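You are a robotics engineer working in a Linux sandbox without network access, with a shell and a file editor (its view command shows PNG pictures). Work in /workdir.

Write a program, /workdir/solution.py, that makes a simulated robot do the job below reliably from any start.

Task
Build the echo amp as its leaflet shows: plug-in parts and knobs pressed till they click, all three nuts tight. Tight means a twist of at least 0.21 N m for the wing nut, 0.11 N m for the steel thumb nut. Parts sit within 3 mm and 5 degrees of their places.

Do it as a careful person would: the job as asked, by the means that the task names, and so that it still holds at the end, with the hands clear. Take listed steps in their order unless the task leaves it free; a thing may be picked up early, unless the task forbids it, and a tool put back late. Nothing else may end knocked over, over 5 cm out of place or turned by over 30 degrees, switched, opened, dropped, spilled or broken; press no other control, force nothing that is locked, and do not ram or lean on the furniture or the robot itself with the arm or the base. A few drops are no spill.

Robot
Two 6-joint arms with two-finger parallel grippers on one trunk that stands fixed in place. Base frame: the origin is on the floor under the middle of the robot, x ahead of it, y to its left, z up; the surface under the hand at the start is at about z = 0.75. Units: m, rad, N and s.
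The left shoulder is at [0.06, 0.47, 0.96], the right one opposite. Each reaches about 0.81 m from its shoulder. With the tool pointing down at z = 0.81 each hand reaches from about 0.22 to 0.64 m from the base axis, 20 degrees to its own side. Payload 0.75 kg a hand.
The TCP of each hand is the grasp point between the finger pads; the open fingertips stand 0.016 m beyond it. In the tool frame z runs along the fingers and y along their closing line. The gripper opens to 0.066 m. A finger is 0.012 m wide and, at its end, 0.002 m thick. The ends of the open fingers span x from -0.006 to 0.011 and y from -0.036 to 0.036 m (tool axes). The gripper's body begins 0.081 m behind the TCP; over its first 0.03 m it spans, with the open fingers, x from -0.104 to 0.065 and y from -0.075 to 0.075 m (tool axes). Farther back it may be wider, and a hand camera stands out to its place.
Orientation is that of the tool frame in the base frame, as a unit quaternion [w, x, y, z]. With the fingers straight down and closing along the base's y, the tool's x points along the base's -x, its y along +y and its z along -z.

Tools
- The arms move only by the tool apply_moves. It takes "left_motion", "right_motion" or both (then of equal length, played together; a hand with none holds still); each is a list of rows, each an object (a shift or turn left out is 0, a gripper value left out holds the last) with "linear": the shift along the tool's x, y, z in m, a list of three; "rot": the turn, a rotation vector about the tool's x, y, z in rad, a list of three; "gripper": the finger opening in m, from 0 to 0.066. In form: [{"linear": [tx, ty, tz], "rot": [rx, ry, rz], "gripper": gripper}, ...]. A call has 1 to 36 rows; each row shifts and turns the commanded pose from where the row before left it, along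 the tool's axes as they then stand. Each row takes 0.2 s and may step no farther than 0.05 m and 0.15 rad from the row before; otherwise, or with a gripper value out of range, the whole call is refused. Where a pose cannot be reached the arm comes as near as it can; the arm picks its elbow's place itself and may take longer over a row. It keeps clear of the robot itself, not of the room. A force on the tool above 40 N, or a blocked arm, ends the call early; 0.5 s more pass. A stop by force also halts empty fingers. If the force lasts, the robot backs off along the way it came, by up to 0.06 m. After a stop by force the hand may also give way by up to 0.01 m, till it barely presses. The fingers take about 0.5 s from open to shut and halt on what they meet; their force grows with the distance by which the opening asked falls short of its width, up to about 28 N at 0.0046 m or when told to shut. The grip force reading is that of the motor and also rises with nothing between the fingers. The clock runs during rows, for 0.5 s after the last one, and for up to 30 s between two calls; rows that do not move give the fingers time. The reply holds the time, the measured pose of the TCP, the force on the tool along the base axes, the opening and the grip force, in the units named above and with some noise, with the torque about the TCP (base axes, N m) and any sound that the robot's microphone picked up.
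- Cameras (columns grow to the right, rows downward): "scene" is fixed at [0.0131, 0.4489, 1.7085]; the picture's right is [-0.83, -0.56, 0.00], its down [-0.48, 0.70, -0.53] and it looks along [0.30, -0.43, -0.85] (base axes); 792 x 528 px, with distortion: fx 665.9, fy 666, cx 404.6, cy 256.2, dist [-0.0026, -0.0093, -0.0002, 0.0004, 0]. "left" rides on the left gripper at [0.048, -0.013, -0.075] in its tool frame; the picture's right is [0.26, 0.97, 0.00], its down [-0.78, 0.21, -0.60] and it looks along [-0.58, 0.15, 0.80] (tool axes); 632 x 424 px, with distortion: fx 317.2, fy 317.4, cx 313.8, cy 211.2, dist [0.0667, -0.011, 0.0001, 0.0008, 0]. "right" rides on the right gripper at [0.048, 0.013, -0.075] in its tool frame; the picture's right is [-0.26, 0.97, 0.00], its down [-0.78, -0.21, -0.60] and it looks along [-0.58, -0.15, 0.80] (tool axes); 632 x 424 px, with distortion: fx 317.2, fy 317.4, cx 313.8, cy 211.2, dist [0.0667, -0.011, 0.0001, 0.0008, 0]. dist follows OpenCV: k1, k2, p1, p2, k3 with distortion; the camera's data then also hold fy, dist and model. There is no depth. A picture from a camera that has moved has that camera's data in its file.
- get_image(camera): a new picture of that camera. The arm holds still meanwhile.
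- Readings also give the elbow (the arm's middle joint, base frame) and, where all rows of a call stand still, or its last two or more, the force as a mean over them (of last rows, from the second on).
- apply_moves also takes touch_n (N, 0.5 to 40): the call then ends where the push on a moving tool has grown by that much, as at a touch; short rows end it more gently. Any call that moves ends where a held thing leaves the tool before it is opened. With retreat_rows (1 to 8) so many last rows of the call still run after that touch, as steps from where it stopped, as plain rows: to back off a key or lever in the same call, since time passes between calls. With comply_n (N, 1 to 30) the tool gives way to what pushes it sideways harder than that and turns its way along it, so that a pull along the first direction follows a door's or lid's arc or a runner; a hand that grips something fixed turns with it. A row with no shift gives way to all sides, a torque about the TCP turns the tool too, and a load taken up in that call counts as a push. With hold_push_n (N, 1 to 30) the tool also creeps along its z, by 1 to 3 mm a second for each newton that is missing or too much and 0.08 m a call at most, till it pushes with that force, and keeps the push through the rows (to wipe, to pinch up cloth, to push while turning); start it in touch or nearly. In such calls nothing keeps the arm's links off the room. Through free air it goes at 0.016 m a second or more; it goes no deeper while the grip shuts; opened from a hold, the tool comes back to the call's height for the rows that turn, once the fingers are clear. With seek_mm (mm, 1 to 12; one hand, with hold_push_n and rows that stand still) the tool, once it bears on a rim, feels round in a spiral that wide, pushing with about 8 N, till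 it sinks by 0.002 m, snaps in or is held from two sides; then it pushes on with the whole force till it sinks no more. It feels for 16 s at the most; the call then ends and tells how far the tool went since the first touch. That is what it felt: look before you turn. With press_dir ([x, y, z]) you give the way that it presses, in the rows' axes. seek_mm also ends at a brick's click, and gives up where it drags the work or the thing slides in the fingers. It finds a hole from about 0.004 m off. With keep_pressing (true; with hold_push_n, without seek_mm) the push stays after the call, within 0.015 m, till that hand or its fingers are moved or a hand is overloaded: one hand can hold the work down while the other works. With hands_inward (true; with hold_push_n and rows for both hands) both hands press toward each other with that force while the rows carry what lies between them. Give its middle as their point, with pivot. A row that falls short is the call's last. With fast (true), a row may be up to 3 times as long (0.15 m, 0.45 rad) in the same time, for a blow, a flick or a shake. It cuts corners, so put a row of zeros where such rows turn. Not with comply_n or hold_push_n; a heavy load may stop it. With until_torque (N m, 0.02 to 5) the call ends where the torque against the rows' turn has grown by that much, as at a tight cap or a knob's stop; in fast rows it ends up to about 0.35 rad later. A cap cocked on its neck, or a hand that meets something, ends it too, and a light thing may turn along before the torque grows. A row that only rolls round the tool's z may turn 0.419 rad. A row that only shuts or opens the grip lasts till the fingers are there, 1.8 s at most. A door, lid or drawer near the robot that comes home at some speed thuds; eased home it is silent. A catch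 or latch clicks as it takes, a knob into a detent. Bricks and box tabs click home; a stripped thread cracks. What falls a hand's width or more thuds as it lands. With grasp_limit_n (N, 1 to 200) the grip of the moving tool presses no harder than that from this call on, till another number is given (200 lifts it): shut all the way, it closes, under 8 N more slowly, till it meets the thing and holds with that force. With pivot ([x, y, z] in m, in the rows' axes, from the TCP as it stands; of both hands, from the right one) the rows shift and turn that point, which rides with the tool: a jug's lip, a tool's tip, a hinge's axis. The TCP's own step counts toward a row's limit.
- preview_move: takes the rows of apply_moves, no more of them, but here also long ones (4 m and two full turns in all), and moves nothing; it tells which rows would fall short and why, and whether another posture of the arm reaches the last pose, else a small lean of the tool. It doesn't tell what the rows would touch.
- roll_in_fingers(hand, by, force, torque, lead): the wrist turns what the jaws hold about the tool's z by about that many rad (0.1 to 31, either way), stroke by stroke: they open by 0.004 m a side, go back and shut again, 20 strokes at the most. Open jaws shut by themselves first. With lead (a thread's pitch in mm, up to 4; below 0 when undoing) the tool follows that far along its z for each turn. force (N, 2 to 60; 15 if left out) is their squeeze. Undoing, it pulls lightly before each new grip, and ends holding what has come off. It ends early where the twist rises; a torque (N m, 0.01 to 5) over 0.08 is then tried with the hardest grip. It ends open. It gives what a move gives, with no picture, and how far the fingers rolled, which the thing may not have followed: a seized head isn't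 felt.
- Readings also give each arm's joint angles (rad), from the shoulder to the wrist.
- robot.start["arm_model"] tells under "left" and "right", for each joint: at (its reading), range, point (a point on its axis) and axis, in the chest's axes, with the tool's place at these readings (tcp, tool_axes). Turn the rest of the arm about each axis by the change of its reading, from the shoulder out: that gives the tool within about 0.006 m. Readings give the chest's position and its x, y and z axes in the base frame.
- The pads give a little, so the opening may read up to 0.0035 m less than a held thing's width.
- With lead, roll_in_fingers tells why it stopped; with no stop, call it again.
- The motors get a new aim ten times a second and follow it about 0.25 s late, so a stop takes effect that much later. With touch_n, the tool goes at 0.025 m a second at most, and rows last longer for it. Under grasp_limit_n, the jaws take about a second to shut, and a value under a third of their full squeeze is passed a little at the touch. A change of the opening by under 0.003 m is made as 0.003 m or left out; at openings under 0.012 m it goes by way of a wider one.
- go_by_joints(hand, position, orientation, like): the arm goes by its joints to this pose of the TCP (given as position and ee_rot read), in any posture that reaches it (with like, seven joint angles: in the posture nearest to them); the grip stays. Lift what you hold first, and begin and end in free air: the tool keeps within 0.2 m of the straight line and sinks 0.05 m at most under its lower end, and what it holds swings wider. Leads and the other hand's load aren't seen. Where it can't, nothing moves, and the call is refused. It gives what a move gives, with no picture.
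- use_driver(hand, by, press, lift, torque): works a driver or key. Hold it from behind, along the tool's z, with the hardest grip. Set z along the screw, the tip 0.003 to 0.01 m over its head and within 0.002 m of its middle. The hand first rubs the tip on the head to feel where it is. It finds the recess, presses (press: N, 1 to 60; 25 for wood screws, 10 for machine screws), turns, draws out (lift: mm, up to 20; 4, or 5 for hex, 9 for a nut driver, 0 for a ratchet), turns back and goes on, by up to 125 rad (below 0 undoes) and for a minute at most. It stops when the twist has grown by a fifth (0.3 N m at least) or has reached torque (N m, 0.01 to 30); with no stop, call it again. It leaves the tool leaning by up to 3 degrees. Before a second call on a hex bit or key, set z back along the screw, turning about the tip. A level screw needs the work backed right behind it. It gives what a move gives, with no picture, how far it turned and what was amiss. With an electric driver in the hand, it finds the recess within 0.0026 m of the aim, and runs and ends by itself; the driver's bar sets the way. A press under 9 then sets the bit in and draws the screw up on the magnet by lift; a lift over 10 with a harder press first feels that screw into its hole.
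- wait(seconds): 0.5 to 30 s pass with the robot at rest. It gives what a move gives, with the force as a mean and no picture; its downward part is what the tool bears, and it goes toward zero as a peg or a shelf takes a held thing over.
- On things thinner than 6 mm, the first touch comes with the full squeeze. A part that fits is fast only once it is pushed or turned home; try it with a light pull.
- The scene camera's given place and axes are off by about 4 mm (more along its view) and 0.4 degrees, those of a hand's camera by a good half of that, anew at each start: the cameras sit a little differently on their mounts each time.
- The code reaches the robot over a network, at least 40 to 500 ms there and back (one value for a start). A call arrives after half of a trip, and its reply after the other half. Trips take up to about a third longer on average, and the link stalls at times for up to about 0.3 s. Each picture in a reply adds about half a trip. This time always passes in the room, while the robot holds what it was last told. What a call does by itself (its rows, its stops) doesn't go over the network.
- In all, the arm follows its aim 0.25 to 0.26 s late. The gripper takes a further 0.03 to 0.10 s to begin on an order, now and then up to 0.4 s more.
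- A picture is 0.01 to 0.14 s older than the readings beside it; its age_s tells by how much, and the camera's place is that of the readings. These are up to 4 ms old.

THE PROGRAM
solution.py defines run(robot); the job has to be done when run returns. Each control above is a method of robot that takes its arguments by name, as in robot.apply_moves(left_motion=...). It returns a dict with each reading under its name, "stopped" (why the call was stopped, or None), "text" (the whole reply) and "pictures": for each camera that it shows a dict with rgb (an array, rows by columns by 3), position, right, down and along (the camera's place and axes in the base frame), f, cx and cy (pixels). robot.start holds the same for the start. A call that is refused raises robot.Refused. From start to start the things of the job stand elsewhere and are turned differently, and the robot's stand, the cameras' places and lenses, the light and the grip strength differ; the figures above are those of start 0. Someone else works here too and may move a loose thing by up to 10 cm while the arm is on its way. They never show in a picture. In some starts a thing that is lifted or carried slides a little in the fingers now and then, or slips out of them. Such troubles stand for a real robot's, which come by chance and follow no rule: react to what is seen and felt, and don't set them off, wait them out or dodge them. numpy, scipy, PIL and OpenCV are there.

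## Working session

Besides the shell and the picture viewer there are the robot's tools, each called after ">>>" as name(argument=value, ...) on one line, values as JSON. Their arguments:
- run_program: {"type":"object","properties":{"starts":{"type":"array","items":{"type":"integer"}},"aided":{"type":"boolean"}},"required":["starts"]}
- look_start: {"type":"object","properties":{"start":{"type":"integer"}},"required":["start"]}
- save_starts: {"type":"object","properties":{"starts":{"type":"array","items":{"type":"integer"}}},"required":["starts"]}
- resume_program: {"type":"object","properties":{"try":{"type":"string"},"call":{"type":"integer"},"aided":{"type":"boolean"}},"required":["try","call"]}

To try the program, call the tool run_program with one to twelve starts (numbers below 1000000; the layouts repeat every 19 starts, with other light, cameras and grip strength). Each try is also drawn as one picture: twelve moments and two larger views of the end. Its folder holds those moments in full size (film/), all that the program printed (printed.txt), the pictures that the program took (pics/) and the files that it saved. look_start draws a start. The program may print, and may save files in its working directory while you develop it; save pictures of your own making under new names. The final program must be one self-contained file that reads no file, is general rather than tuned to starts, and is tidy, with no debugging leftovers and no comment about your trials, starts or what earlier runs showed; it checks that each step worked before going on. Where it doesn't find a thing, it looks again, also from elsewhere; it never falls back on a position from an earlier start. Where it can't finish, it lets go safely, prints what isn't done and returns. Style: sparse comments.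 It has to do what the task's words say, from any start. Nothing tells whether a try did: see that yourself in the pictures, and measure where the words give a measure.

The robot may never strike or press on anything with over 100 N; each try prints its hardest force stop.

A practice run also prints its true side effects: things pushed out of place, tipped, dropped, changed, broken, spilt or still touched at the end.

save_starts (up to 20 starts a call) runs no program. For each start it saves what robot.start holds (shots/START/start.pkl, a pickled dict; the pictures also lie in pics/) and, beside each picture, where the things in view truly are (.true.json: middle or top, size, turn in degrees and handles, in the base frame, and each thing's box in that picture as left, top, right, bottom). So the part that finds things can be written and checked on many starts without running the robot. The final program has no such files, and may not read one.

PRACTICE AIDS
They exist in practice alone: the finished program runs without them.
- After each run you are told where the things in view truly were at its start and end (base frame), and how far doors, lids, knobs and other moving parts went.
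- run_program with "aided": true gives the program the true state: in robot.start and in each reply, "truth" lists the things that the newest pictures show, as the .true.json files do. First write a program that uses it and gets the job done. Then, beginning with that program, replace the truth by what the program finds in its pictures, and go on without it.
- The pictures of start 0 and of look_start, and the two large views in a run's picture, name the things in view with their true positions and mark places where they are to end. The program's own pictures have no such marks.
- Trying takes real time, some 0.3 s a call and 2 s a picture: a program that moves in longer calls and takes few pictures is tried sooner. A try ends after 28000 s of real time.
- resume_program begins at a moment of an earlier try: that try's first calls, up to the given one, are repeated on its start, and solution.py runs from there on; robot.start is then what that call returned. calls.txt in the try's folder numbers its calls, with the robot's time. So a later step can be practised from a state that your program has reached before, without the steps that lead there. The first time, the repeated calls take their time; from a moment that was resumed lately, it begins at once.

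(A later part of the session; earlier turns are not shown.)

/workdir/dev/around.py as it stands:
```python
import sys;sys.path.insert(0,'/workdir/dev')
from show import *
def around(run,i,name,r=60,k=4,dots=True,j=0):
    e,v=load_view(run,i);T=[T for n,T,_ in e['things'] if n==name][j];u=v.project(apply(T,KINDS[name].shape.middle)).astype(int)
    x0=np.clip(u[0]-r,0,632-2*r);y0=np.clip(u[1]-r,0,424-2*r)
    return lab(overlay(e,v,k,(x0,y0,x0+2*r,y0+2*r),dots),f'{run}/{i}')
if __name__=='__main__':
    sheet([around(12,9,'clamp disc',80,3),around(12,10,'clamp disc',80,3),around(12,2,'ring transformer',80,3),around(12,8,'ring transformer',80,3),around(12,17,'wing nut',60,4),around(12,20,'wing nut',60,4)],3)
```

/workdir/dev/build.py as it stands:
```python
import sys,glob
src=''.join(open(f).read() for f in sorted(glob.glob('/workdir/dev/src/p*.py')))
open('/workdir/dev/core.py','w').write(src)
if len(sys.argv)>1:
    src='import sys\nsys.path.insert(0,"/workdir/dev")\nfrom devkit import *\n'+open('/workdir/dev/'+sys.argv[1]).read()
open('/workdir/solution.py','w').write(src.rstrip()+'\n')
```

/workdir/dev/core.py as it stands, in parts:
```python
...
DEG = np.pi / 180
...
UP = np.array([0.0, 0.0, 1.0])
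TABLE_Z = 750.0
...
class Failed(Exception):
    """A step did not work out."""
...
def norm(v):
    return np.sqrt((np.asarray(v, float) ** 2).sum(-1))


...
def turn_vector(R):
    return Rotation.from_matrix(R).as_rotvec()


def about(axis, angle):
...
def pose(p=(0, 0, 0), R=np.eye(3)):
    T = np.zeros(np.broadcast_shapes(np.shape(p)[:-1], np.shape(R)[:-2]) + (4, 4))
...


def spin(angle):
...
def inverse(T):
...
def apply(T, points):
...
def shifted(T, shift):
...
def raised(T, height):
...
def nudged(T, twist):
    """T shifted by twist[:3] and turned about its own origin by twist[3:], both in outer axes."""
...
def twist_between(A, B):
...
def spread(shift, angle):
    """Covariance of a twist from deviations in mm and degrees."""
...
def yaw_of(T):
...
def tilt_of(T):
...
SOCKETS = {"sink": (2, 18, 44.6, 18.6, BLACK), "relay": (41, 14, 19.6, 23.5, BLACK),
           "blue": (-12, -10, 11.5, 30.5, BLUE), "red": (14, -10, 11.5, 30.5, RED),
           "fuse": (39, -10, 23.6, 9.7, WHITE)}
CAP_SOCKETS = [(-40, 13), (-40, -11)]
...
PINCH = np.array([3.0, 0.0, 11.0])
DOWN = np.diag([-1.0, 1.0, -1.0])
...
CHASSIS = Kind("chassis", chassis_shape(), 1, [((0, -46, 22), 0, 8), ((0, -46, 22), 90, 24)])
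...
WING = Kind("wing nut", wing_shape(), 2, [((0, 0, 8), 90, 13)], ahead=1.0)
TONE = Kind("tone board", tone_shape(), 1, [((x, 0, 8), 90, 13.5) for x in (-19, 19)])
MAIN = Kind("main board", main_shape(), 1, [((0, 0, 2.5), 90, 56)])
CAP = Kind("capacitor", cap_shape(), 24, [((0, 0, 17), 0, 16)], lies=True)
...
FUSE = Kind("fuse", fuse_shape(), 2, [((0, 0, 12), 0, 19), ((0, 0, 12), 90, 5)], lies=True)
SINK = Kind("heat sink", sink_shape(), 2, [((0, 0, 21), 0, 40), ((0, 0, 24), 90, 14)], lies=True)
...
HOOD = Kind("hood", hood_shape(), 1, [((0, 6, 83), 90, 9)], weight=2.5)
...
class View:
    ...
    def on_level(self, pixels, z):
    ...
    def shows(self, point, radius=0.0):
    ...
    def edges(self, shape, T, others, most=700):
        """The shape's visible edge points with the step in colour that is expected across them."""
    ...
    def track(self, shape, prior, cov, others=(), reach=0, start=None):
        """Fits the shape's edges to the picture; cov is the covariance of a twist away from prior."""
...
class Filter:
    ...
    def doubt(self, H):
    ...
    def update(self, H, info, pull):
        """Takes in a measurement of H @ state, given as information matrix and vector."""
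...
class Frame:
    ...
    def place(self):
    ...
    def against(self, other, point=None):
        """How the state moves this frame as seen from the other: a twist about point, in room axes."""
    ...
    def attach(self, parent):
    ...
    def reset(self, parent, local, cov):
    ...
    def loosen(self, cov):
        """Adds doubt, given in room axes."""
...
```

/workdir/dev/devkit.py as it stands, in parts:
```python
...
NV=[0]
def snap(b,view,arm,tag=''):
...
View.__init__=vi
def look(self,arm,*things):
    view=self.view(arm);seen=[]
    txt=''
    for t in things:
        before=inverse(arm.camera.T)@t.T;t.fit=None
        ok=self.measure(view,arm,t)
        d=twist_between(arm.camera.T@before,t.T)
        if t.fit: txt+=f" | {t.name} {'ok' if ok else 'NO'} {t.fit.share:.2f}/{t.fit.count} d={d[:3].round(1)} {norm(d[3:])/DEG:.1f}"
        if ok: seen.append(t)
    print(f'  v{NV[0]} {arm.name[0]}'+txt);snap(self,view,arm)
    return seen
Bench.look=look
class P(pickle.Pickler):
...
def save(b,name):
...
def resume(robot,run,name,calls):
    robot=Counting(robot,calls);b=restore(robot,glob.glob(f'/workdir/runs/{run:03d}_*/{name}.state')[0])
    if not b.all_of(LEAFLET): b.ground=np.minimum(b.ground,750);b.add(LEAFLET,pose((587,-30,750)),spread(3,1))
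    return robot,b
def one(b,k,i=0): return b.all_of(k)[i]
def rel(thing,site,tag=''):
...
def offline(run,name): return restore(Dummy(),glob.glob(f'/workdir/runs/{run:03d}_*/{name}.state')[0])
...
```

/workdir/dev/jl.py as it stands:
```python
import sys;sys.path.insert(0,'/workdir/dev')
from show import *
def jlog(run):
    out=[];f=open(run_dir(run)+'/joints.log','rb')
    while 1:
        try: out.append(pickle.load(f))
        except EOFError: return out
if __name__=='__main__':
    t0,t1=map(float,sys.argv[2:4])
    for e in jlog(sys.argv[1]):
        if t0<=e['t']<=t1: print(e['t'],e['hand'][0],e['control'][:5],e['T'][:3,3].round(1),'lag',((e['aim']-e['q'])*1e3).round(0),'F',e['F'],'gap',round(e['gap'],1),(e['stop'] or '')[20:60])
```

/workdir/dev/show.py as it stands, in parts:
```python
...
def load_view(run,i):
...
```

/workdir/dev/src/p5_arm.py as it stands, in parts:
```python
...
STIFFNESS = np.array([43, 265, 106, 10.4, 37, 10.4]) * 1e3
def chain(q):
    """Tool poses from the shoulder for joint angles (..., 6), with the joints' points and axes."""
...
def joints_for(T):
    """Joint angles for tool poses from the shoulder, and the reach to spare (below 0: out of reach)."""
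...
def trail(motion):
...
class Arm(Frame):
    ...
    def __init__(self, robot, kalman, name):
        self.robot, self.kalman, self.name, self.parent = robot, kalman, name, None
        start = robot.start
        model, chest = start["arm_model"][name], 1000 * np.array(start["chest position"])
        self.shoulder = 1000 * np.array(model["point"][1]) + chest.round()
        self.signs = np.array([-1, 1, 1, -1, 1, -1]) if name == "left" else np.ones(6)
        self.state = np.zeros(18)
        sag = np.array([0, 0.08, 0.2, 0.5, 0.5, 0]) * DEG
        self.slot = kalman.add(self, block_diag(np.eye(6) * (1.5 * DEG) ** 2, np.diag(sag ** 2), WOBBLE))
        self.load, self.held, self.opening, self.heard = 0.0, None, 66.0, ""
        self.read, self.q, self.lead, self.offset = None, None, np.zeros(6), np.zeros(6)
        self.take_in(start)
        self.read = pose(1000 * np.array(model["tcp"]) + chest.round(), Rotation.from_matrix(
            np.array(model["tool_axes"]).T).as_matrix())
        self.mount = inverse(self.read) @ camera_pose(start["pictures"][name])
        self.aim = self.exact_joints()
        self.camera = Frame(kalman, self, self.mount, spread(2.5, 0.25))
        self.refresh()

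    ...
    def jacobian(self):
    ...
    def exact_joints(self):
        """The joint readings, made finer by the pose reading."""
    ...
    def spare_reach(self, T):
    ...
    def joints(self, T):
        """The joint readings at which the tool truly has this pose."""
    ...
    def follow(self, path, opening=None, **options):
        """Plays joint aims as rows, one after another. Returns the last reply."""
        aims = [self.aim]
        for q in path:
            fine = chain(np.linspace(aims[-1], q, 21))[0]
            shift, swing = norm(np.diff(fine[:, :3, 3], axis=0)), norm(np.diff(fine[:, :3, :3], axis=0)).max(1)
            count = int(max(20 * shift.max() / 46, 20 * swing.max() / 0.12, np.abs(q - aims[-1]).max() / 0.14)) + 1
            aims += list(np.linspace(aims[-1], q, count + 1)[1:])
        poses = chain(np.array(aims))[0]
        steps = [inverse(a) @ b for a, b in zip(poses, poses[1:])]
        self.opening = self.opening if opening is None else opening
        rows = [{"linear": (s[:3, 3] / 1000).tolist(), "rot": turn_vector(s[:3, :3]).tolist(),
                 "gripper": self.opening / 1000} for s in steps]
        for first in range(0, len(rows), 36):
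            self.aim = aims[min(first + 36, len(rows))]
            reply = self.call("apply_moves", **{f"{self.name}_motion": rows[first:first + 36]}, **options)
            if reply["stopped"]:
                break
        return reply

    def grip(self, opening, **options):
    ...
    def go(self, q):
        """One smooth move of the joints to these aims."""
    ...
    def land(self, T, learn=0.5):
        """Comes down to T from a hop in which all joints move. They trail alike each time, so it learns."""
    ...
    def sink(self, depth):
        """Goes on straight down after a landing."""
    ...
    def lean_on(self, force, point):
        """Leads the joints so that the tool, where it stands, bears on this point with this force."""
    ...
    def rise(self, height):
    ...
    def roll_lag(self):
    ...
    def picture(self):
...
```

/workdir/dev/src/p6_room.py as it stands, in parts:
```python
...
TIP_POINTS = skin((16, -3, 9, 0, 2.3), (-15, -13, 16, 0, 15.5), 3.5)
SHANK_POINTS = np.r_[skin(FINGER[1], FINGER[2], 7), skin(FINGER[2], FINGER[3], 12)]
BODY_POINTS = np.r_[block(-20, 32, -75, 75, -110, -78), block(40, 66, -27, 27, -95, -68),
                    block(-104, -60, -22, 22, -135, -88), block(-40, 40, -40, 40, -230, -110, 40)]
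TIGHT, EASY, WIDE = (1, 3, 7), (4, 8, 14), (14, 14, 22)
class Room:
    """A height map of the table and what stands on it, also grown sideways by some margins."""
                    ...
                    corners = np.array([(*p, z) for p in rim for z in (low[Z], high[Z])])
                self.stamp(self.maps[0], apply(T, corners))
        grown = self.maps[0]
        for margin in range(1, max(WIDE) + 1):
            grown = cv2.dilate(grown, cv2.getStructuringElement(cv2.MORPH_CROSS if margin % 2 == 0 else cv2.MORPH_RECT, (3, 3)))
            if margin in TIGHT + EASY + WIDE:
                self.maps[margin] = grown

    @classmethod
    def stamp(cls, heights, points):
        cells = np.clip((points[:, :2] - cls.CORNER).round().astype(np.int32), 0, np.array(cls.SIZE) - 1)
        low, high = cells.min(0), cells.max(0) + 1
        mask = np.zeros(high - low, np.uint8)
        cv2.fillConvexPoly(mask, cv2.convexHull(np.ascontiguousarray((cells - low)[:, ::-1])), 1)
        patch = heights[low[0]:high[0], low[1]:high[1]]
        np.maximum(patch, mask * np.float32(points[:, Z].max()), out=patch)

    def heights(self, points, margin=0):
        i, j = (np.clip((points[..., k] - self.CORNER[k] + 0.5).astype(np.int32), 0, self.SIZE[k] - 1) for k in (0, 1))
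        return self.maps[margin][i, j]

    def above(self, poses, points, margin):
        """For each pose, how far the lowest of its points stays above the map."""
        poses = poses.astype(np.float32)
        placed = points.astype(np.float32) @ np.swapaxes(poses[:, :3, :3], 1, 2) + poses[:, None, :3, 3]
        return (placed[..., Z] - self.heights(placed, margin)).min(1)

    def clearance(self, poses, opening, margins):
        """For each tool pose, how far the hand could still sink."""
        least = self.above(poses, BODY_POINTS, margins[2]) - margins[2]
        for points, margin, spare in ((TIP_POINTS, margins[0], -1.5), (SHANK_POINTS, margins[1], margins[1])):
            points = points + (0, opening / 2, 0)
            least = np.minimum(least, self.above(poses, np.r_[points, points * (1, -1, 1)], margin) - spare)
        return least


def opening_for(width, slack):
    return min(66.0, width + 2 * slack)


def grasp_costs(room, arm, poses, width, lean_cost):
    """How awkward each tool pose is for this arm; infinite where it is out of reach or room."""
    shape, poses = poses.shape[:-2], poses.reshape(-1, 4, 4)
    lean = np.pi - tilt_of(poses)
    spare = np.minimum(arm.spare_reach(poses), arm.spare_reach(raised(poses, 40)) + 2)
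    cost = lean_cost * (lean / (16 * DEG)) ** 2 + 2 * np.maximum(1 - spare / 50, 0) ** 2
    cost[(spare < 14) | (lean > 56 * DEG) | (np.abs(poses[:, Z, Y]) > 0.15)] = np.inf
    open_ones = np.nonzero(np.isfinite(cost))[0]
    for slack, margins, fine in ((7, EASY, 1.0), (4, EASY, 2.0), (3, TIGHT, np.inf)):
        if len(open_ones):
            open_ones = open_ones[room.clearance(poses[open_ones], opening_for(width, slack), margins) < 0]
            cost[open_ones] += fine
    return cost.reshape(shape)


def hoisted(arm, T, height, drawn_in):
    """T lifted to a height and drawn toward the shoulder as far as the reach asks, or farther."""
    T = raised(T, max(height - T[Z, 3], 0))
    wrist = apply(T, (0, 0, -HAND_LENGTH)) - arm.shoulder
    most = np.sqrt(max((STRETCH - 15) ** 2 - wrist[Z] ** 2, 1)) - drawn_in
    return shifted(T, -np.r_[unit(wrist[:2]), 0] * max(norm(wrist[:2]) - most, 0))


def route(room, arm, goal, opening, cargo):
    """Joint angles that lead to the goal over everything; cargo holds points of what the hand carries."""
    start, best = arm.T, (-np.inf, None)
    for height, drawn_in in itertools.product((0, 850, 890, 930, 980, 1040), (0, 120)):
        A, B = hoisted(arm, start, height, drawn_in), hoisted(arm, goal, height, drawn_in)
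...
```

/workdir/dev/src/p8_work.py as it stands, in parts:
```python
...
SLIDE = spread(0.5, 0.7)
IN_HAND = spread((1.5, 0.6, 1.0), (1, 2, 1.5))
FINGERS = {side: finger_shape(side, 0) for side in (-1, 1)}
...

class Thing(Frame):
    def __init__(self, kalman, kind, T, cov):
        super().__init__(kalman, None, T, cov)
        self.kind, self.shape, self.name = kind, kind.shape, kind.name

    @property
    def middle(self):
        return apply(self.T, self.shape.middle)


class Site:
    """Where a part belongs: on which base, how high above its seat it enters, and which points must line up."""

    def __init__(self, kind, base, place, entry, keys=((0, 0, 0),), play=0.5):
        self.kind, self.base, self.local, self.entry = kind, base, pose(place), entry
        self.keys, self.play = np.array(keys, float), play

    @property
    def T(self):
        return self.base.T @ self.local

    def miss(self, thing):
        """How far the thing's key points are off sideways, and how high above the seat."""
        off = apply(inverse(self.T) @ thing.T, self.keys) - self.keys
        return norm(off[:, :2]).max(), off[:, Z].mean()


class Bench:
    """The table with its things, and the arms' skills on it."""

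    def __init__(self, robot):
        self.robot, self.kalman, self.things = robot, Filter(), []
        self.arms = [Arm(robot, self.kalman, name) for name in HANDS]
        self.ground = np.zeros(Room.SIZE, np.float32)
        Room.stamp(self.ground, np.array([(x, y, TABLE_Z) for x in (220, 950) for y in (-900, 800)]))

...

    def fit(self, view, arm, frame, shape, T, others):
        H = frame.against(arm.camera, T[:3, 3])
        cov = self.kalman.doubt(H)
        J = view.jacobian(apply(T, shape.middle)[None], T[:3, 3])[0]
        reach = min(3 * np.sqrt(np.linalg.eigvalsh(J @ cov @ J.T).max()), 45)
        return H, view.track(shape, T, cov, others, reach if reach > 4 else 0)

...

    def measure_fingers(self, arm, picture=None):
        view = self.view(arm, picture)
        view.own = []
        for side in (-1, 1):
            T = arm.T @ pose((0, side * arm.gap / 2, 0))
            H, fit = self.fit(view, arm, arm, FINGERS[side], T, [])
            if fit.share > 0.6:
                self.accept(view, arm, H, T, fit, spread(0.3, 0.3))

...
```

```bash
cd /workdir/dev; python3 - <<'EOF'
s=open('src/p6_room.py').read()
a=s.index('    def clearance(self');b=s.index('def hoisted')
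s=s[:a]+'''    def clearance(self, poses, opening, margins):
        """For each tool pose, how far the hand could still sink."""
        least = self.above(poses, BODY_POINTS, margins[2]) - margins[2]
        for side in (-1, 1):
            fingers = shifted(poses, side * np.reshape(opening, (-1, 1)) / 2 * poses[:, :3, Y])
            for points, margin, spare in ((TIP_POINTS, margins[0], -1.5), (SHANK_POINTS, margins[1], margins[1])):
                least = np.minimum(least, self.above(fingers, points * (1, side, 1), margin) - spare)
        return least

    def free_radius(self, points):
        """How far these points are from the nearest thing or table edge."""
        radii = cv2.distanceTransform((self.maps[0] == TABLE_Z).astype(np.uint8), cv2.DIST_L2, 3)
        return radii[self.cells(points)]

    def opening(self, T, width):
        """The widest handy opening round a thing of this width."""
        for slack, margins in ((9, EASY), (7, EASY), (5, EASY), (5, TIGHT), (4, TIGHT)):
            if self.clearance(T[None], opening_for(width, slack), margins)[0] >= 0:
                return opening_for(width, slack)
        return opening_for(width, 3)


def opening_for(width, slack):
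    return np.minimum(66.0, width + 2 * slack)


def grasp_costs(room, arm, poses, widths, lean_cost):
    """How awkward each tool pose is for this arm; infinite where it is out of reach or room."""
    shape, poses = poses.shape[:-2], poses.reshape(-1, 4, 4)
    widths, lean = np.broadcast_to(widths, shape).ravel(), np.pi - tilt_of(poses)
    cost = np.full(len(poses), np.inf)
    left = np.nonzero((lean < 56 * DEG) & (np.abs(poses[:, Z, Y]) < 0.15))[0]
    spare = np.minimum(arm.spare_reach(poses[left]), arm.spare_reach(raised(poses[left], 40)) + 2)
    left, spare = left[spare > 14], spare[spare > 14]
    cost[left] = lean_cost * (lean[left] / (16 * DEG)) ** 2 + 2 * np.maximum(1 - spare / 50, 0) ** 2
    for slack, margins, fine in ((7, EASY, 1.0), (4, EASY, 2.0), (3, TIGHT, np.inf)):
        if len(left):
            left = left[room.clearance(poses[left], opening_for(widths[left], slack), margins) < 0]
            cost[left] += fine
    return cost.reshape(shape)


'''+s[b:]
s=s.replace('''    def heights(self, points, margin=0):
        i, j = (np.clip((points[..., k] - self.CORNER[k] + 0.5).astype(np.int32), 0, self.SIZE[k] - 1) for k in (0, 1))
        return self.maps[margin][i, j]
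''','''    @classmethod
    def cells(cls, points):
        return tuple(np.clip((points[..., k] - cls.CORNER[k] + 0.5).astype(np.int32), 0, cls.SIZE[k] - 1) for k in (X, Y))
''').replace('self.heights(placed, margin)','self.maps[margin][self.cells(placed)]')
open('src/p6_room.py','w').write(s)

s=open('src/p8_work.py').read()
a=s.index('class Thing(Frame)');b=s.index('class Bench')
s=s[:a].replace('IN_HAND =','SLIPPED = spread((3, 3, 3), (5, 5, 3))\nIN_HAND =')+'''class Thing(Frame):
    def __init__(self, kalman, kind, T, cov):
        super().__init__(kalman, None, T, cov)
        self.kind, self.shape, self.name = kind, kind.shape, kind.name

    @property
    def middle(self):
        return apply(self.T, self.shape.middle)


class Site:
    """Where a part belongs: on which base, how high above its seat it enters, and which points must line up."""

    def __init__(self, kind, base, place, entry, keys=((0, 0, 0),), play=0.5, clicks=False, torque=0.0):
        self.kind, self.base, self.local, self.entry = kind, base, pose(place), entry
        self.keys, self.play, self.clicks, self.torque = np.array(keys, float), play, clicks, torque

    @property
    def T(self):
        return self.base.T @ self.local

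    def miss(self, thing):
        """How far the thing's key points are off sideways, and how high above the seat."""
        off = apply(inverse(self.T) @ thing.T, self.keys) - self.keys
        return norm(off[:, :2]).max(), off[:, Z].mean()


'''+s[b:]
a=s.index('    def fit(self');b=s.index('    def measure_fingers')
s=s[:a]+'''    def fit(self, view, H, shape, T, others, doubt=0):
        cov = self.kalman.doubt(H) + doubt
        J = view.jacobian(apply(T, shape.middle)[None], T[:3, 3])[0]
        reach = min(3 * np.sqrt(np.linalg.eigvalsh(J @ cov @ J.T).max()), 45)
        return view.track(shape, T, cov, others, reach if reach > 4 else 0)

    def accept(self, view, arm, H, T, fit, floor):
        soften = np.linalg.inv(np.eye(6) + fit.info @ floor)
        self.kalman.update(H, soften @ fit.info, soften @ (fit.info @ twist_between(T, fit.T) + fit.pull))
        view.camera = arm.camera.T

    def measure(self, view, arm, thing, doubt=None):
        """Fits a known thing to the picture and, if it matches, learns from that. With doubt, it may have shifted."""
        if not view.shows(thing.middle, thing.shape.radius):
            return False
        T, others = thing.T, [(t.shape, t.T) for t in self.things if t is not thing]
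        H = thing.against(arm.camera)
        thing.fit = fit = self.fit(view, H, thing.shape, T, others)
        if doubt is not None and fit.share < 0.9:
            wider = self.fit(view, H, thing.shape, T, others, doubt)
            if wider.share > max(fit.share + 0.08, 0.55):
                thing.loosen(doubt)
                thing.fit = fit = wider
        if fit.share < 0.55 or fit.count < 15:
            return False
        size, ray = thing.shape.radius, thing.middle - view.camera[:3, 3]
        floor = spread(0.12, 0.15 / size / DEG)
        floor[:3, :3] += np.outer(ray, ray) * (0.2 / size) ** 2
        self.accept(view, arm, H, T, fit, floor)
        return True

'''+s[b:]
s=s.replace('''            H, fit = self.fit(view, arm, arm, FINGERS[side], T, [])
''','''            H = arm.against(arm.camera, T[:3, 3])
            fit = self.fit(view, H, FINGERS[side], T, [])
''')
a=s.index('    def look(self')
s=s[:a]+'''    def look(self, arm, *things, doubt=None):
        """Measures these things in a new picture. Tells whether the last one, which may have shifted, was seen."""
        view = self.view(arm)
        for thing in things[:-1]:
            self.measure(view, arm, thing)
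        return self.measure(view, arm, things[-1], doubt)

    def travel(self, arm, goal, opening=None):
        if not self.other(arm).parked:
            self.park(self.other(arm))
        arm.parked = False
        self.steer(arm, goal, opening)

    def park(self, arm):
        side = np.sign(arm.shoulder[Y])
        self.steer(arm, pose((330, side * 480, 980), about(Z, -side * 0.3) @ DOWN))
        arm.parked = True

    def steer(self, arm, goal, opening=None):
        cargo = np.zeros((0, 3))
        if arm.held:
            points = arm.held.shape.edges[:, :3]
            cargo = apply(arm.held.local, points[::len(points) // 150 + 1])
        path = route(self.room(), arm, goal, max(arm.gap, opening or 0), cargo)
        motions = np.diff([arm.exact_joints()] + path, axis=0)
        path = [q + trail(motion) for q, motion in zip(path, motions) if np.abs(motion).max() > 0.004]
        if path and arm.follow(path + [path[-1]])["stopped"]:
            raise Failed("the arm was stopped on its way")
        if opening is not None and abs(opening - arm.opening) > 0.5:
            arm.grip(opening)
        arm.lead = np.zeros(6)

    def take(self, arm, thing, grip, width):
        def goal():
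            return thing.T @ grip

        def check():
            if not self.look(arm, thing, doubt=NUDGED):
                raise Failed(f"the {thing.name} is not where it was")

        self.travel(arm, raised(goal(), 42), self.room([thing]).opening(goal(), width))
        check()
        arm.land(raised(goal(), 14))
        check()
        for _ in range(4):
            arm.land(goal())
            miss = apply(arm.T, PINCH) - apply(goal(), PINCH)
            if norm(miss[:2]) < 1.0 and abs(miss[Z]) < 0.8:
                break
        off = twist_between(np.eye(4), inverse(arm.T) @ goal())
        arm.grip(0)
        if not max(width - 4.5, 0.6 * width) < arm.gap < width + 2:
            raise Failed(f"the grip missed the {thing.name}")
        thing.reset(arm, nudged(np.eye(4), off * (1, 0, 1, 0, 1, 0)) @ inverse(grip), IN_HAND)
        arm.held, arm.load, arm.width = thing, thing.kind.weight, width

    def check_grip(self, arm, *marks):
        """Measures how the held thing lies in the fingers."""
        thing = arm.held
        thing.loosen(SLIDE)
        if arm.gap < 0.5 * arm.width or not self.look(arm, *marks, thing, doubt=SLIPPED):
            raise Failed(f"the {thing.name} is not in the fingers as it was")

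    def let_go(self, arm, parent):
        thing, arm.held, arm.load = arm.held, None, 0.0
        thing.attach(parent)
        arm.grip(self.room([thing]).opening(arm.T, arm.width))
        arm.rise(35)

    def set_down(self, arm, T):
        thing = arm.held

        def goal(height):
            return raised(T @ inverse(thing.local), height)

        self.travel(arm, goal(25))
        self.check_grip(arm)
        arm.land(goal(4))
        arm.sink(thing.place[Z] - T[Z, 3] + 1)
        self.let_go(arm, None)
        thing.reset(None, T, SET_DOWN)
        if not self.look(arm, thing, doubt=NUDGED):
            raise Failed(f"the {thing.name} did not stay as it was set down")

    def drag(self, arm, goal):
        """Pulls what the hand grips along the table till the tool is at the goal."""
        lead = np.zeros(6)
        for _ in range(20):
            way = twist_between(arm.T, goal)
            if norm(way[:2]) < 5:
                break
            q = arm.joints(nudged(arm.T, way * min(1, 20 / norm(way[:2]))))
            arm.go(q + lead)
            lead = np.clip(lead + 0.6 * (q - arm.exact_joints()), -0.1, 0.1)
        arm.go(arm.exact_joints())

    def spots(self, room, thing, goal):
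        """Free places to set a thing down: for either arm, and between the two."""
        grid = np.array([(x, y, TABLE_Z) for x in range(250, 640, 10) for y in range(-600, 610, 10)])
        free = room.free_radius(grid) - norm(thing.shape.high[:2])
        grid, free = grid[free > 18], free[free > 18]
        far = np.array([norm(grid[:, :2] - arm.shoulder[:2]) for arm in self.arms])
        detour = norm(grid - thing.place) + norm(grid - goal)
        merits = [np.minimum(free, 90) - 0.5 * np.maximum(np.abs(d - 420) - 50, 0) - 0.05 * detour for d in far]
        merits += [np.minimum(free, 45) - 0.8 * np.maximum(far.max(0), 560) + 20 * (grid[:, Y] * s > 0) for s in (-1, 1)]
        chosen = []
        for merit in merits[:2 * len(grid)] + merits[:len(grid) * 4]:
            chosen.append(grid[merit.argmax()])
            for other in merits:
                other[norm(grid - chosen[-1]) < 70] -= 300
        return chosen

    def costs(self, room, kind, poses, lean_cost):
        """Grasp costs by pose, arm, grip and symmetric turn of the part."""
        tools = np.reshape(poses, (-1, 1, 1, 4, 4)) @ kind.turns @ kind.grips[:, None]
        return np.stack([grasp_costs(room, arm, tools, kind.widths[:, None], lean_cost) for arm in self.arms], 1)

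    def plan(self, thing, site):
        """The arm and grip to take a thing with, and where to set it down if it cannot go straight to its site."""
        kind, room = thing.kind, self.room([thing])
        here = self.costs(room, kind, thing.T, 0.3)[0]
        direct = onward = self.costs(room, kind, site.T, 1e3 if site.torque else 1.0)[0].min(-1)
        if (here.min(-1) + direct).min() > REGRASP:
            yaws = spin(np.arange(24) * np.pi / 12)
            rests = np.concatenate([yaws[:24 // len(kind.turns)]] + [yaws @ rest for rest in kind.rests[1:]])
            poses = np.concatenate([shifted(rests, spot) for spot in self.spots(room, thing, site.T[:3, 3])] + [rests[:0]])
            there = self.costs(room, kind, poses, 0.3)
            for _ in range(4):
                through = there + REGRASP + (there.min(-1) + onward).min((1, 2))[:, None, None, None]
                onward = np.minimum(direct, through.min((0, 3), initial=np.inf))
        total = here + onward[..., None]
        a, g, turn_index = np.unravel_index(total.argmin(), total.shape)
        if total.min() > 100:
            raise Failed(f"no way to bring the {thing.name} to its place")
        stop = None
        if direct[a, g] > onward[a, g]:
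            k, other_turn = np.unravel_index(through[:, a, g].argmin(), through[:, a, g].shape)
            stop = poses[k] @ kind.turns[other_turn]
        return self.arms[a], g, kind.turns[turn_index], stop

    def fetch(self, thing, site):
        """Gets the thing into a hand that can bring it to its site. Returns that arm."""
        for _ in range(7):
            arm, g, turned, stop = self.plan(thing, site)
            thing.local = thing.local @ turned
            self.take(arm, thing, thing.kind.grips[g], thing.kind.widths[g])
            arm.rise(20)
            self.check_grip(arm)
            if stop is None:
                return arm
            self.set_down(arm, stop)
        raise Failed(f"the {thing.name} could not be regrasped")

    def enter(self, arm, site):
        """Lines the held part up over its site and lowers it in, feeling around if it does not go."""
        thing, marks = arm.held, [t for t in self.things if t.kind in (CHASSIS, MAIN, TONE, HOOD) and t.mounted]
        tools = site.T @ site.kind.turns @ inverse(thing.local)
        awkward = grasp_costs(self.room(), arm, tools, arm.width, 1.0)
        roll = joints_for(shifted(tools, -arm.shoulder))[0][:, 5]
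        site.local = site.local @ site.kind.turns[(np.minimum(awkward, 50) + 0.1 * np.abs(roll + 1.5 * (site.torque > 0))).argmin()]

        def goal(height, side=(0, 0)):
            return shifted(site.T @ inverse(thing.local), (*side, site.entry + height))

        self.travel(arm, goal(60 if thing.kind is HOOD else 25))
        self.check_grip(arm, *marks)
        for attempt in range(9):
            side = 0.45 * np.sqrt(max(attempt - 1, 0)) * about(Z, 2.4 * attempt)[:2, X]
            for landing in range(5):
                arm.land(goal(3, side))
                if not landing:
                    self.check_grip(arm, *marks)
                off = apply(thing.T, site.keys) - apply(goal(3, side) @ thing.local, site.keys)
                if norm(off[:, :2]).max() < site.play * (1 + landing / 5):
                    break
            before = site.miss(thing)
            arm.sink(site.miss(thing)[1] - site.entry + 4.5)
            print("   enter", attempt, landing, np.round(before, 2), np.round(site.miss(thing), 2))
            if site.miss(thing)[1] < site.entry - 2.2:
                return
        raise Failed(f"the {thing.name} does not go in")

    def press(self, arm, point):
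        """Bears down harder and harder till a click is heard."""
        q = arm.aim
        for force in (8, 12, 15, 18, 21, 24):
            stopped = arm.go(q + arm.lean_on(-force * UP, point))["stopped"]
            print("   press", force, arm.force, arm.place.round(1), arm.heard)
            if stopped or "snap" in arm.heard:
                break
        if not stopped:
            arm.go(q)
        return "snap" in arm.heard

    def screw(self, arm, site):
        """Turns the nut home in strokes. The roll joint is a spring: how far it lags tells the torque."""
        nut, roll = arm.held, np.eye(6)[5]
        winged = nut.kind is WING
        arm.sink(site.miss(nut)[1] - 4)
        home = site.T @ inverse(nut.local)
        home = raised(home, site.T[Z, 3] + (4.5 if winged else 2.5) - apply(home, (0, 0, 16))[Z])
        free, lags = [], []
        for stroke in range(30):
            q, turned = arm.aim, 0.0
            while turned < np.pi - 1e-6:
                step = 0.1 if lags and lags[-1] > 0.018 else 0.35 if stroke > 3 else np.pi / 4
                turned = min(turned + step, np.pi)
                arm.go(q + roll * turned)
                lags.append(arm.roll_lag())
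                if lags[-1] > 0.017 + site.torque * 1.2e3 / STIFFNESS[5] or len(lags) > 6 and min(lags[-6:]) > 0.011 + site.torque * 1e3 / STIFFNESS[5]:
                    print("   tight", stroke, (np.array(lags[-14:]) * 1e3).round())
                    return arm.go(arm.exact_joints())
            print("   stroke", stroke, np.round(site.miss(nut), 1), arm.gap, (np.array(lags[-9:]) * 1e3).round())
            nut.attach(site.base)
            arm.held = None
            arm.grip(42 if winged else 24)
            arm.go(q)
            for _ in range(3):
                if stroke and norm(apply(arm.T, PINCH) - apply(home, PINCH)) > 1.0:
                    arm.land(home)
            arm.grip(0)
            nut.attach(arm)
            arm.held = nut
        raise Failed(f"the {nut.name} does not tighten")

    def mount(self, thing, site):
        arm = self.fetch(thing, site)
        arm.heard = ""
        self.enter(arm, site)
        if site.torque:
            self.screw(arm, site)
        else:
            arm.sink(site.miss(thing)[1] + 0.5)
            if site.clicks:
                self.press(arm, thing.place)
            else:
                arm.go(arm.aim + arm.lean_on(-3 * UP, thing.place))
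        print("   seat", np.round(site.miss(thing), 2))
        self.let_go(arm, site.base)
        thing.reset(site.base, site.local @ spin(yaw_of(inverse(site.T) @ thing.T)), spread(0.7, 1))
        thing.mounted = True
        self.look(arm, site.base, thing, doubt=SLIPPED)
        print("   left", np.round(site.miss(thing), 2))
'''
s=s.replace('IN_HAND =','NUDGED = spread((4, 4, 0.3), (0.5, 0.5, 6))\nSET_DOWN = spread((1.5, 1.5, 0.3), (0.4, 0.4, 3))\nREGRASP = 3.0\nIN_HAND =',1)
s=s.replace('self.kind, self.shape, self.name = kind, kind.shape, kind.name','self.kind, self.shape, self.name, self.mounted = kind, kind.shape, kind.name, kind is CHASSIS')
open('src/p8_work.py','w').write(s)
s=open('src/p5_arm.py').read()
s=s.replace('self.load, self.held, self.opening, self.heard = 0.0, None, 66.0, ""','self.held, self.width, self.load, self.opening, self.heard, self.parked = None, 0.0, 0.0, 66.0, "", False')
s=s.replace('"gripper": self.opening / 1000}','"gripper": float(self.opening) / 1000}')
open('src/p5_arm.py','w').write(s)
s=open('devkit.py').read()
a=s.index('def look(self');b=s.index('Bench.look=look')
s=s[:a]+'''def look(self,arm,*things,doubt=None):
    view=self.view(arm);txt=''
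    for t in things:
        before=inverse(arm.camera.T)@t.T;t.fit=None
        ok=self.measure(view,arm,t,doubt if t is things[-1] else None)
        d=twist_between(arm.camera.T@before,t.T)
        if t.fit: txt+=f"|{t.name[:5]}{'' if ok else ' NO'} {t.fit.share:.2f}/{t.fit.count} {norm(d[:3]):.1f}mm {norm(d[3:])/DEG:.1f}"
    print(f'  v{NV[0]} {arm.name[0]}'+txt);snap(self,view,arm)
    return ok
'''+s[b:]
s=s.replace("    return robot,b\n","""    for a in b.arms: a.__dict__.setdefault('heard','');a.__dict__.setdefault('parked',False)
    for t in b.things:
        t.__dict__.setdefault('mounted',t.kind is CHASSIS or t.parent is not None)
    return robot,b
""")
s+='''
_plan=Bench.plan
def plan(self,thing,site):
    t0=time.time();arm,g,tu,stop=r=_plan(self,thing,site);G=thing.T@tu@thing.kind.grips[g]
    print('PLAN',thing.name,arm.name,'grip',g,thing.kind.widths[g],'tilt',round(180-tilt_of(G)/DEG),'at',thing.place.round(),'stop',None if stop is None else (stop[:3,3].round(),round(tilt_of(stop)/DEG)),f'{time.time()-t0:.1f}s');return r
Bench.plan=plan
'''
open('devkit.py','w').write(s)
EOF
cat > e12.py <<'EOF'
def run(robot):
    robot,b=resume(robot,27,'red',533);L,R=b.arms;ch=one(b,CHASSIS);main=one(b,MAIN)
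    for p in((420,-228),(513,-228)): Room.stamp(b.ground,np.array([(p[0]+i*15,p[1]+j*50,766) for i in(-1,1) for j in(-1,1)]))
    t=one(b,FUSE);b.mount(t,Site(FUSE,main,(*SOCKETS['fuse'][:2],1.6),4.7,clicks=True));save(b,'fuse')
    t=one(b,CAP,0);b.mount(t,Site(CAP,main,(*CAP_SOCKETS[0],1.6),4.7,clicks=True));save(b,'cap')
EOF
python3 build.py e12.py; cat > /tmp/t.py <<'EOF'
import sys;sys.path.insert(0,'/workdir/dev')
from around import *
b=offline(27,'red');main=one(b,MAIN)
e,v=load_view(26,12)
W,H=632,424
for (x,y) in [(667-493,395-331),(785-493,382-331),(790-493,408-331),(668-493,429-331),(715-493,463-331),(719-493,499-331)]:
    print(v.on_level(np.array([W-1-x/.78,H-1-y/.78]),754))
for t,s in((one(b,FUSE),Site(FUSE,main,(*SOCKETS['fuse'][:2],1.6),4.7)),(one(b,CAP),Site(CAP,main,(*CAP_SOCKETS[0],1.6),4.7)),(one(b,SINK),Site(SINK,main,(*SOCKETS['sink'][:2],1.6),4.7))):
    print(np.array(b.spots(b.room([t]),t,s.T[:3,3]))[:,:2].tolist())
    for i in range(5):
        try: arm,g,tu,stop=b.plan(t,s)
        except Failed as e: print(e);break
        if stop is None: break
        t.local=stop
EOF
python3 /tmp/t.py
```

```text
[ 538.32 -181.65  754.  ]
[ 531.8  -285.73  754.  ]
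[ 494.07 -275.78  754.  ]
[ 492.95 -178.22  754.  ]
[ 449.53 -205.08  754.  ]
[ 419.68 -201.53  754.  ]
[[300.0, 170.0], [510.0, -360.0], [250.0, -50.0], [250.0, 100.0], [430.0, 480.0], [470.0, -240.0], [470.0, -10.0], [250.0, -120.0]]
PLAN fuse right grip 9 19 tilt 0 at [ 594. -377.  753.] stop (array([250., -50., 752.]), 90) 0.3s
PLAN fuse left grip 15 19 tilt 48 at [250. -50. 752.] stop (array([250., -50., 750.]), 0) 0.2s
PLAN fuse right grip 16 5 tilt 0 at [250. -50. 750.] stop None 0.2s
[[300.0, 170.0], [440.0, -440.0], [250.0, -100.0], [250.0, 100.0], [430.0, 480.0], [440.0, -510.0], [480.0, -10.0], [470.0, 60.0]]
PLAN capacitor right grip 10 16 tilt 0 at [ 442. -506.  757.] stop (array([ 250., -100.,  758.]), 90) 0.2s
PLAN capacitor left grip 15 16 tilt 48 at [ 250. -100.  758.] stop (array([ 250., -100.,  750.]), 0) 0.2s
PLAN capacitor right grip 0 16 tilt 0 at [ 250. -100.  750.] stop None 0.1s
[[440.0, 500.0], [480.0, -270.0], [490.0, -10.0], [270.0, 130.0], [510.0, 530.0], [510.0, -340.0], [490.0, -80.0], [340.0, 150.0]]
PLAN heat sink right grip 15 40 tilt 48 at [ 584. -251.  757.] stop (array([ 480., -270.,  750.]), 0) 0.2s
PLAN heat sink right grip 0 40 tilt 0 at [ 480. -270.  750.] stop None 0.0s
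```

```bash
cd /workdir/dev; python3 - <<'EOF'
s=open('src/p8_work.py').read()
a=s.index('    def spots(self');b=s.index('    def costs(self')
s=s[:a]+'''    def spots(self, room, thing, goal):
        """Free places to set a thing down, for either arm and between the two, and how cramped they are."""
        grid = np.array([(x, y, TABLE_Z) for x in range(270, 640, 10) for y in range(-600, 610, 10)])
        free = room.free_radius(grid) - norm(thing.shape.high[:2])
        far = np.array([norm(grid[:, :2] - arm.shoulder[:2]) for arm in self.arms])
        detour = norm(grid - thing.place) + norm(grid - goal)
        merits = [np.minimum(free, 90) - 0.5 * np.maximum(np.abs(d - 420) - 50, 0) - 0.05 * detour for d in far]
        merits += [np.minimum(free, 40) - 0.5 * np.maximum(far[k], 650) - np.maximum(far[1 - k], 560) for k in (0, 1)]
        chosen, left = [], free > 18
        for merit in merits + merits:
            if left.any():
                chosen.append(np.where(left, merit, -np.inf).argmax())
                left &= norm(grid - grid[chosen[-1]]) > 60
        return grid[chosen], np.maximum(50 - free[chosen], 0) / 20

'''+s[b:]
s=s.replace('''            poses = np.concatenate([shifted(rests, spot) for spot in self.spots(room, thing, site.T[:3, 3])] + [rests[:0]])
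            there = self.costs(room, kind, poses, 0.3)
''','''            spots, cramped = self.spots(room, thing, site.T[:3, 3])
            poses = shifted(rests, spots[:, None]).reshape(-1, 4, 4)
            there = self.costs(room, kind, poses, 0.3) + np.repeat(cramped / 2, len(rests))[:, None, None, None]
''')
open('src/p8_work.py','w').write(s)
s=open('e12.py').read()
s=s.replace("    for p in((420,-228),(513,-228)): Room.stamp(b.ground,np.array([(p[0]+i*15,p[1]+j*50,766) for i in(-1,1) for j in(-1,1)]))\n","    for p in((435,-247),(514,-230)): Room.stamp(b.ground,np.array([(p[0]+i*22,p[1]+j*54,766) for i in(-1,1) for j in(-1,1)]))\n    b.ground[:150]=749\n")
open('e12.py','w').write(s)
EOF
python3 build.py e12.py
```

```text
(no output)
```

>>> resume_program(try="027_start0", call=533)

```text
start 0: the program crashed; ended at 738 s after 50 calls; force stops 0; side effects: none; picture: runs/028_start0/film.png
truly, at the start (base frame, m): amplifier chassis middle [0.466, -0.03, 0.786], turned -88.0 degrees; ring transformer middle [0.346, 0.15, 0.763], turned -51.0 degrees; clamp disc middle [0.307, -0.032, 0.754], turned -39.0 degrees; main board middle [0.513, -0.228, 0.764], turned -90.0 degrees; tone board middle [0.512, -0.314, 0.772], turned 0.0 degrees; amplifier hood middle [0.488, 0.214, 0.795], turned 89.0 degrees; wing nut middle [0.394, 0.392, 0.757], turned -120.0 degrees; capacitor middle [0.454, -0.504, 0.758], turned 93.0 degrees; capacitor middle [0.373, -0.202, 0.758], turned 28.0 degrees; heat sink middle [0.578, -0.266, 0.757], turned -21.0 degrees; relay middle [0.313, -0.348, 0.758], turned 6.0 degrees; blue player module middle [0.311, -0.207, 0.769], turned -108.0 degrees; red radio module middle [0.297, -0.25, 0.769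], turned -108.0 degrees; flat fuse middle [0.597, -0.384, 0.753], turned 28.0 degrees; steel thumb nut middle [0.325, -0.513, 0.755], turned -107.0 degrees; steel thumb nut middle [0.387, -0.346, 0.755], turned -18.0 degrees
truly, at the end (base frame, m): amplifier chassis middle [0.348, -0.014, 0.786], turned -88.0 degrees; ring transformer middle [0.376, 0.049, 0.77], turned -88.0 degrees; clamp disc middle [0.375, 0.049, 0.787], turned -18.0 degrees; main board middle [0.379, -0.047, 0.77], turned -88.0 degrees; tone board middle [0.303, -0.016, 0.802], turned -88.0 degrees; amplifier hood middle [0.488, 0.214, 0.795], turned 89.0 degrees; wing nut middle [0.376, 0.049, 0.798], turned -100.0 degrees; capacitor middle [0.454, -0.504, 0.758], turned 93.0 degrees; capacitor middle [0.373, -0.202, 0.758], turned 28.0 degrees; heat sink middle [0.578, -0.266, 0.757], turned -21.0 degrees; relay middle [0.395, -0.089, 0.777], turned -88.0 degrees; blue player module middle [0.369, -0.035, 0.784], turned -87.0 degrees; red radio module middle [0.37, -0.061, 0.784], turned -87.0 degrees; flat fuse middle [0.276, -0.144, 0.753], turned -121.0 degrees; steel thumb nut middle [0.325, -0.513, 0.755], turned -107.0 degrees; steel thumb nut middle [0.387, -0.346, 0.755], turned -18.0 degrees
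hand out of reach, approached as far as the arm can: row 1 (row 1: the arm would meet the robot's body; short by 0.019 m and 0.07 rad)"]
    REFUSED 573 go_by_joints it found no way there; nothing moved [ 1.35  0.71  0.    1.81 -0.83  1.12  2.49]
    #574 apply_moves t=732.8 stop=None ["right hand out of reach, approached as far as the arm can: row 1 (row 1: the arm would meet the robot's body; short by 0.021 m and 0.07 rad)"]
    REFUSED 575 go_by_joints it found no way there; nothing moved [ 1.38  0.66  0.    1.85 -0.88  1.15  2.53]
    #576 apply_moves t=733.8 stop=None ["right hand out of reach, approached as far as the arm can: row 1 (row 1: the arm would meet the robot's body; short by 0.02 m and 0.07 rad)"]
    REFUSED 577 go_by_joints it found no way there; nothing moved [ 1.35  0.71  0.    1.81 -0.82  1.12  2.49]
    #578 apply_moves t=734.8 stop=None ["right hand out of reach, approached as far as the arm can: row 1 (row 1: the arm would meet the robot's body; short by 0.021 m and 0.07 rad)"]
    REFUSED 579 go_by_joints it found no way there; nothing moved [ 1.37  0.66  0.    1.85 -0.88  1.14  2.53]
    #580 apply_moves t=735.9 stop=None ["right hand out of reach, approached as far as the arm can: row 1 (row 1: the arm would meet the robot's body; short by 0.02 m and 0.07 rad)"]
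    REFUSED 581 go_by_joints it found no way there; nothing moved [ 1.35  0.71  0.    1.8  -0.82  1.12  2.5 ]
    #582 apply_moves t=736.9 stop=None ["right hand out of reach, approached as far as the arm can: row 1 (row 1: the arm would meet the robot's body; short by 0.02 m and 0.07 rad)"]
Traceback (most recent call last):
  File "solution.py", line 8, in run
    t=one(b,FUSE);b.mount(t,Site(FUSE,main,(*SOCKETS['fuse'][:2],1.6),4.7,clicks=True));save(b,'fuse')
                  ~~~~~~~^^^^^^^^^^^^^^^^^^^^^^^^^^^^^^^^^^^^^^^^^^^^^^^^^^^^^^^^^^^^^^
  File "/workdir/dev/core.py", line 1451, in mount
    arm = self.fetch(thing, site)
  File "/workdir/dev/core.py", line 1370, in fetch
    self.take(arm, thing, thing.kind.grips[g], thing.kind.widths[g])
    ~~~~~~~~~^^^^^^^^^^^^^^^^^^^^^^^^^^^^^^^^^^^^^^^^^^^^^^^^^^^^^^^
  File "/workdir/dev/core.py", line 1277, in take
    raise Failed(f"the grip missed the {thing.name}")
core.Failed: the grip missed the fuse
```

```bash
cd /workdir; grep -v "REFUSED\|out of reach" runs/028_start0/printed.txt | head -20 | cut -c1-200; python3 - <<'EOF'
import sys;sys.path.insert(0,'/workdir/dev')
from jl import *
for e in jlog(28)[-16:-9]: print(e['t'],e['control'][:5],e['T'][:3,3].round(),e['T'][:3,2].round(2),e['q'].round(2),'aim',e['aim'].round(2))
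EOF
python3 dev/show.py 28 c 1 2 3 4 5 6
```

```text
PLAN fuse right grip 9 19 tilt 0 at [ 594. -377.  753.] stop (array([ 280., -150.,  752.]), 90) 0.2s
  v0 r|fuse 0.68/65 0.3mm 0.1
  v1 r|fuse 0.66/64 1.7mm 2.3
  v2 r|fuse 0.66/37 1.4mm 0.8
  v3 r|fuse 0.88/64 0.5mm 1.5
  v4 r|fuse 0.81/64 3.3mm 0.7
PLAN fuse right grip 15 19 tilt 48 at [ 283. -149.  753.] stop (array([ 280., -150.,  750.]), 0) 0.2s
  v5 r|fuse 0.77/71 1.2mm 0.4
  v6 r|fuse 0.86/82 0.6mm 0.3
Traceback (most recent call last):
  File "solution.py", line 8, in run
    t=one(b,FUSE);b.mount(t,Site(FUSE,main,(*SOCKETS['fuse'][:2],1.6),4.7,clicks=True));save(b,'fuse')
                  ~~~~~~~^^^^^^^^^^^^^^^^^^^^^^^^^^^^^^^^^^^^^^^^^^^^^^^^^^^^^^^^^^^^^^
  File "/workdir/dev/core.py", line 1451, in mount
    arm = self.fetch(thing, site)
  File "/workdir/dev/core.py", line 1370, in fetch
718.2 go_by [ 273. -143.  773.] [-0.02  0.01 -1.  ] [0.97 0.48 1.94 0.07 0.73 1.47] aim [0.97 0.47 1.94 0.07 0.72 1.47]
719.1 go_by [ 273. -143.  768.] [-0.02  0.01 -1.  ] [0.97 0.49 1.94 0.07 0.71 1.47] aim [0.97 0.49 1.94 0.07 0.71 1.47]
721.0 apply [ 273. -143.  768.] [-0.02  0.01 -1.  ] [0.97 0.49 1.94 0.07 0.71 1.47] aim [0.97 0.49 1.94 0.07 0.71 1.47]
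722.0 go_by [ 274. -142.  804.] [-0.01  0.01 -1.  ] [0.97 0.4  1.93 0.07 0.8  1.48] aim [0.97 0.37 1.92 0.06 0.81 1.48]
726.0 apply [ 268. -138.  808.] [ 0.64 -0.38 -0.67] [ 1.36  0.6   1.84 -0.81  1.2   2.42] aim [ 1.36  0.6   1.83 -0.81  1.2   2.42]
727.5 apply [ 267. -135.  804.] [ 0.68 -0.34 -0.65] [ 1.38  0.62  1.86 -0.86  1.18  2.49] aim [ 1.38  0.61  1.86 -0.87  1.18  2.5 ]
728.5 apply [ 267. -135.  803.] [ 0.68 -0.34 -0.65] [ 1.38  0.62  1.86 -0.86  1.18  2.49] aim [ 1.36  0.67  1.82 -0.82  1.15  2.46]
```

View /tmp/a.png

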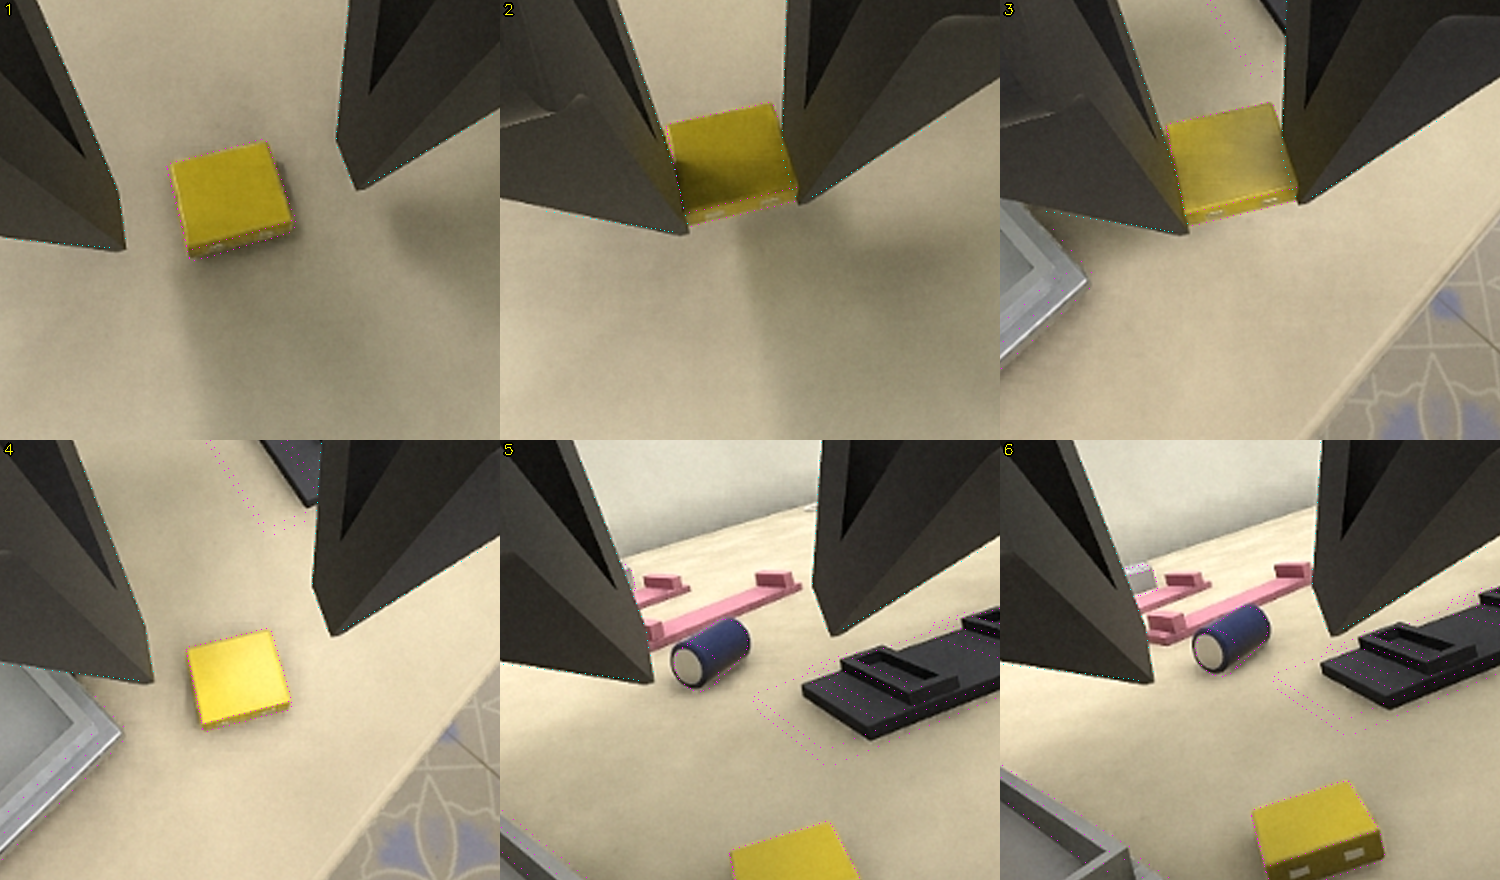

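```bash
cd /workdir/dev; cat > e13.py <<'EOF'
def run(robot):
    robot,b=resume(robot,27,'red',533);L,R=b.arms
    robot=robot._r
    import re
    def probe(arm,T1,T2):
        cur=shifted(chain(arm.aim)[0],arm.shoulder);rows=[]
        for A,B in((cur,raised(cur,60)),(raised(cur,60),T1),(T1,T2)):
            s=inverse(A)@B;rows.append({"linear":(s[:3,3]/1000).tolist(),"rot":turn_vector(s[:3,:3]).tolist()})
        r=robot.preview_move(**{arm.name+'_motion':rows});return r['text']
    first=True
    for y in (0,-100,-200,-300,-400):
        for name,Rm in(('cam in',DOWN),('dummy in',about(Z,np.pi*.95)@DOWN),('tilt48',DOWN@about(Y,-48*DEG))):
            x0=330 if 'tilt' not in name else 420
            T1=pose((x0,y,800),Rm);t=probe(R,T1,shifted(T1,(-250,0,0)))
            if first: print(t[:900]);first=False
            m=re.findall(r'row (\d+): ([^;]*); short by ([\d.]+)',t)
            print(y,name,[(a,w[:40],'wrist x',round(apply(T1,(0,0,-200))[0]-250+1000*float(s))) for a,w,s in m])
EOF
python3 build.py e13.py
```

```text
(no output)
```

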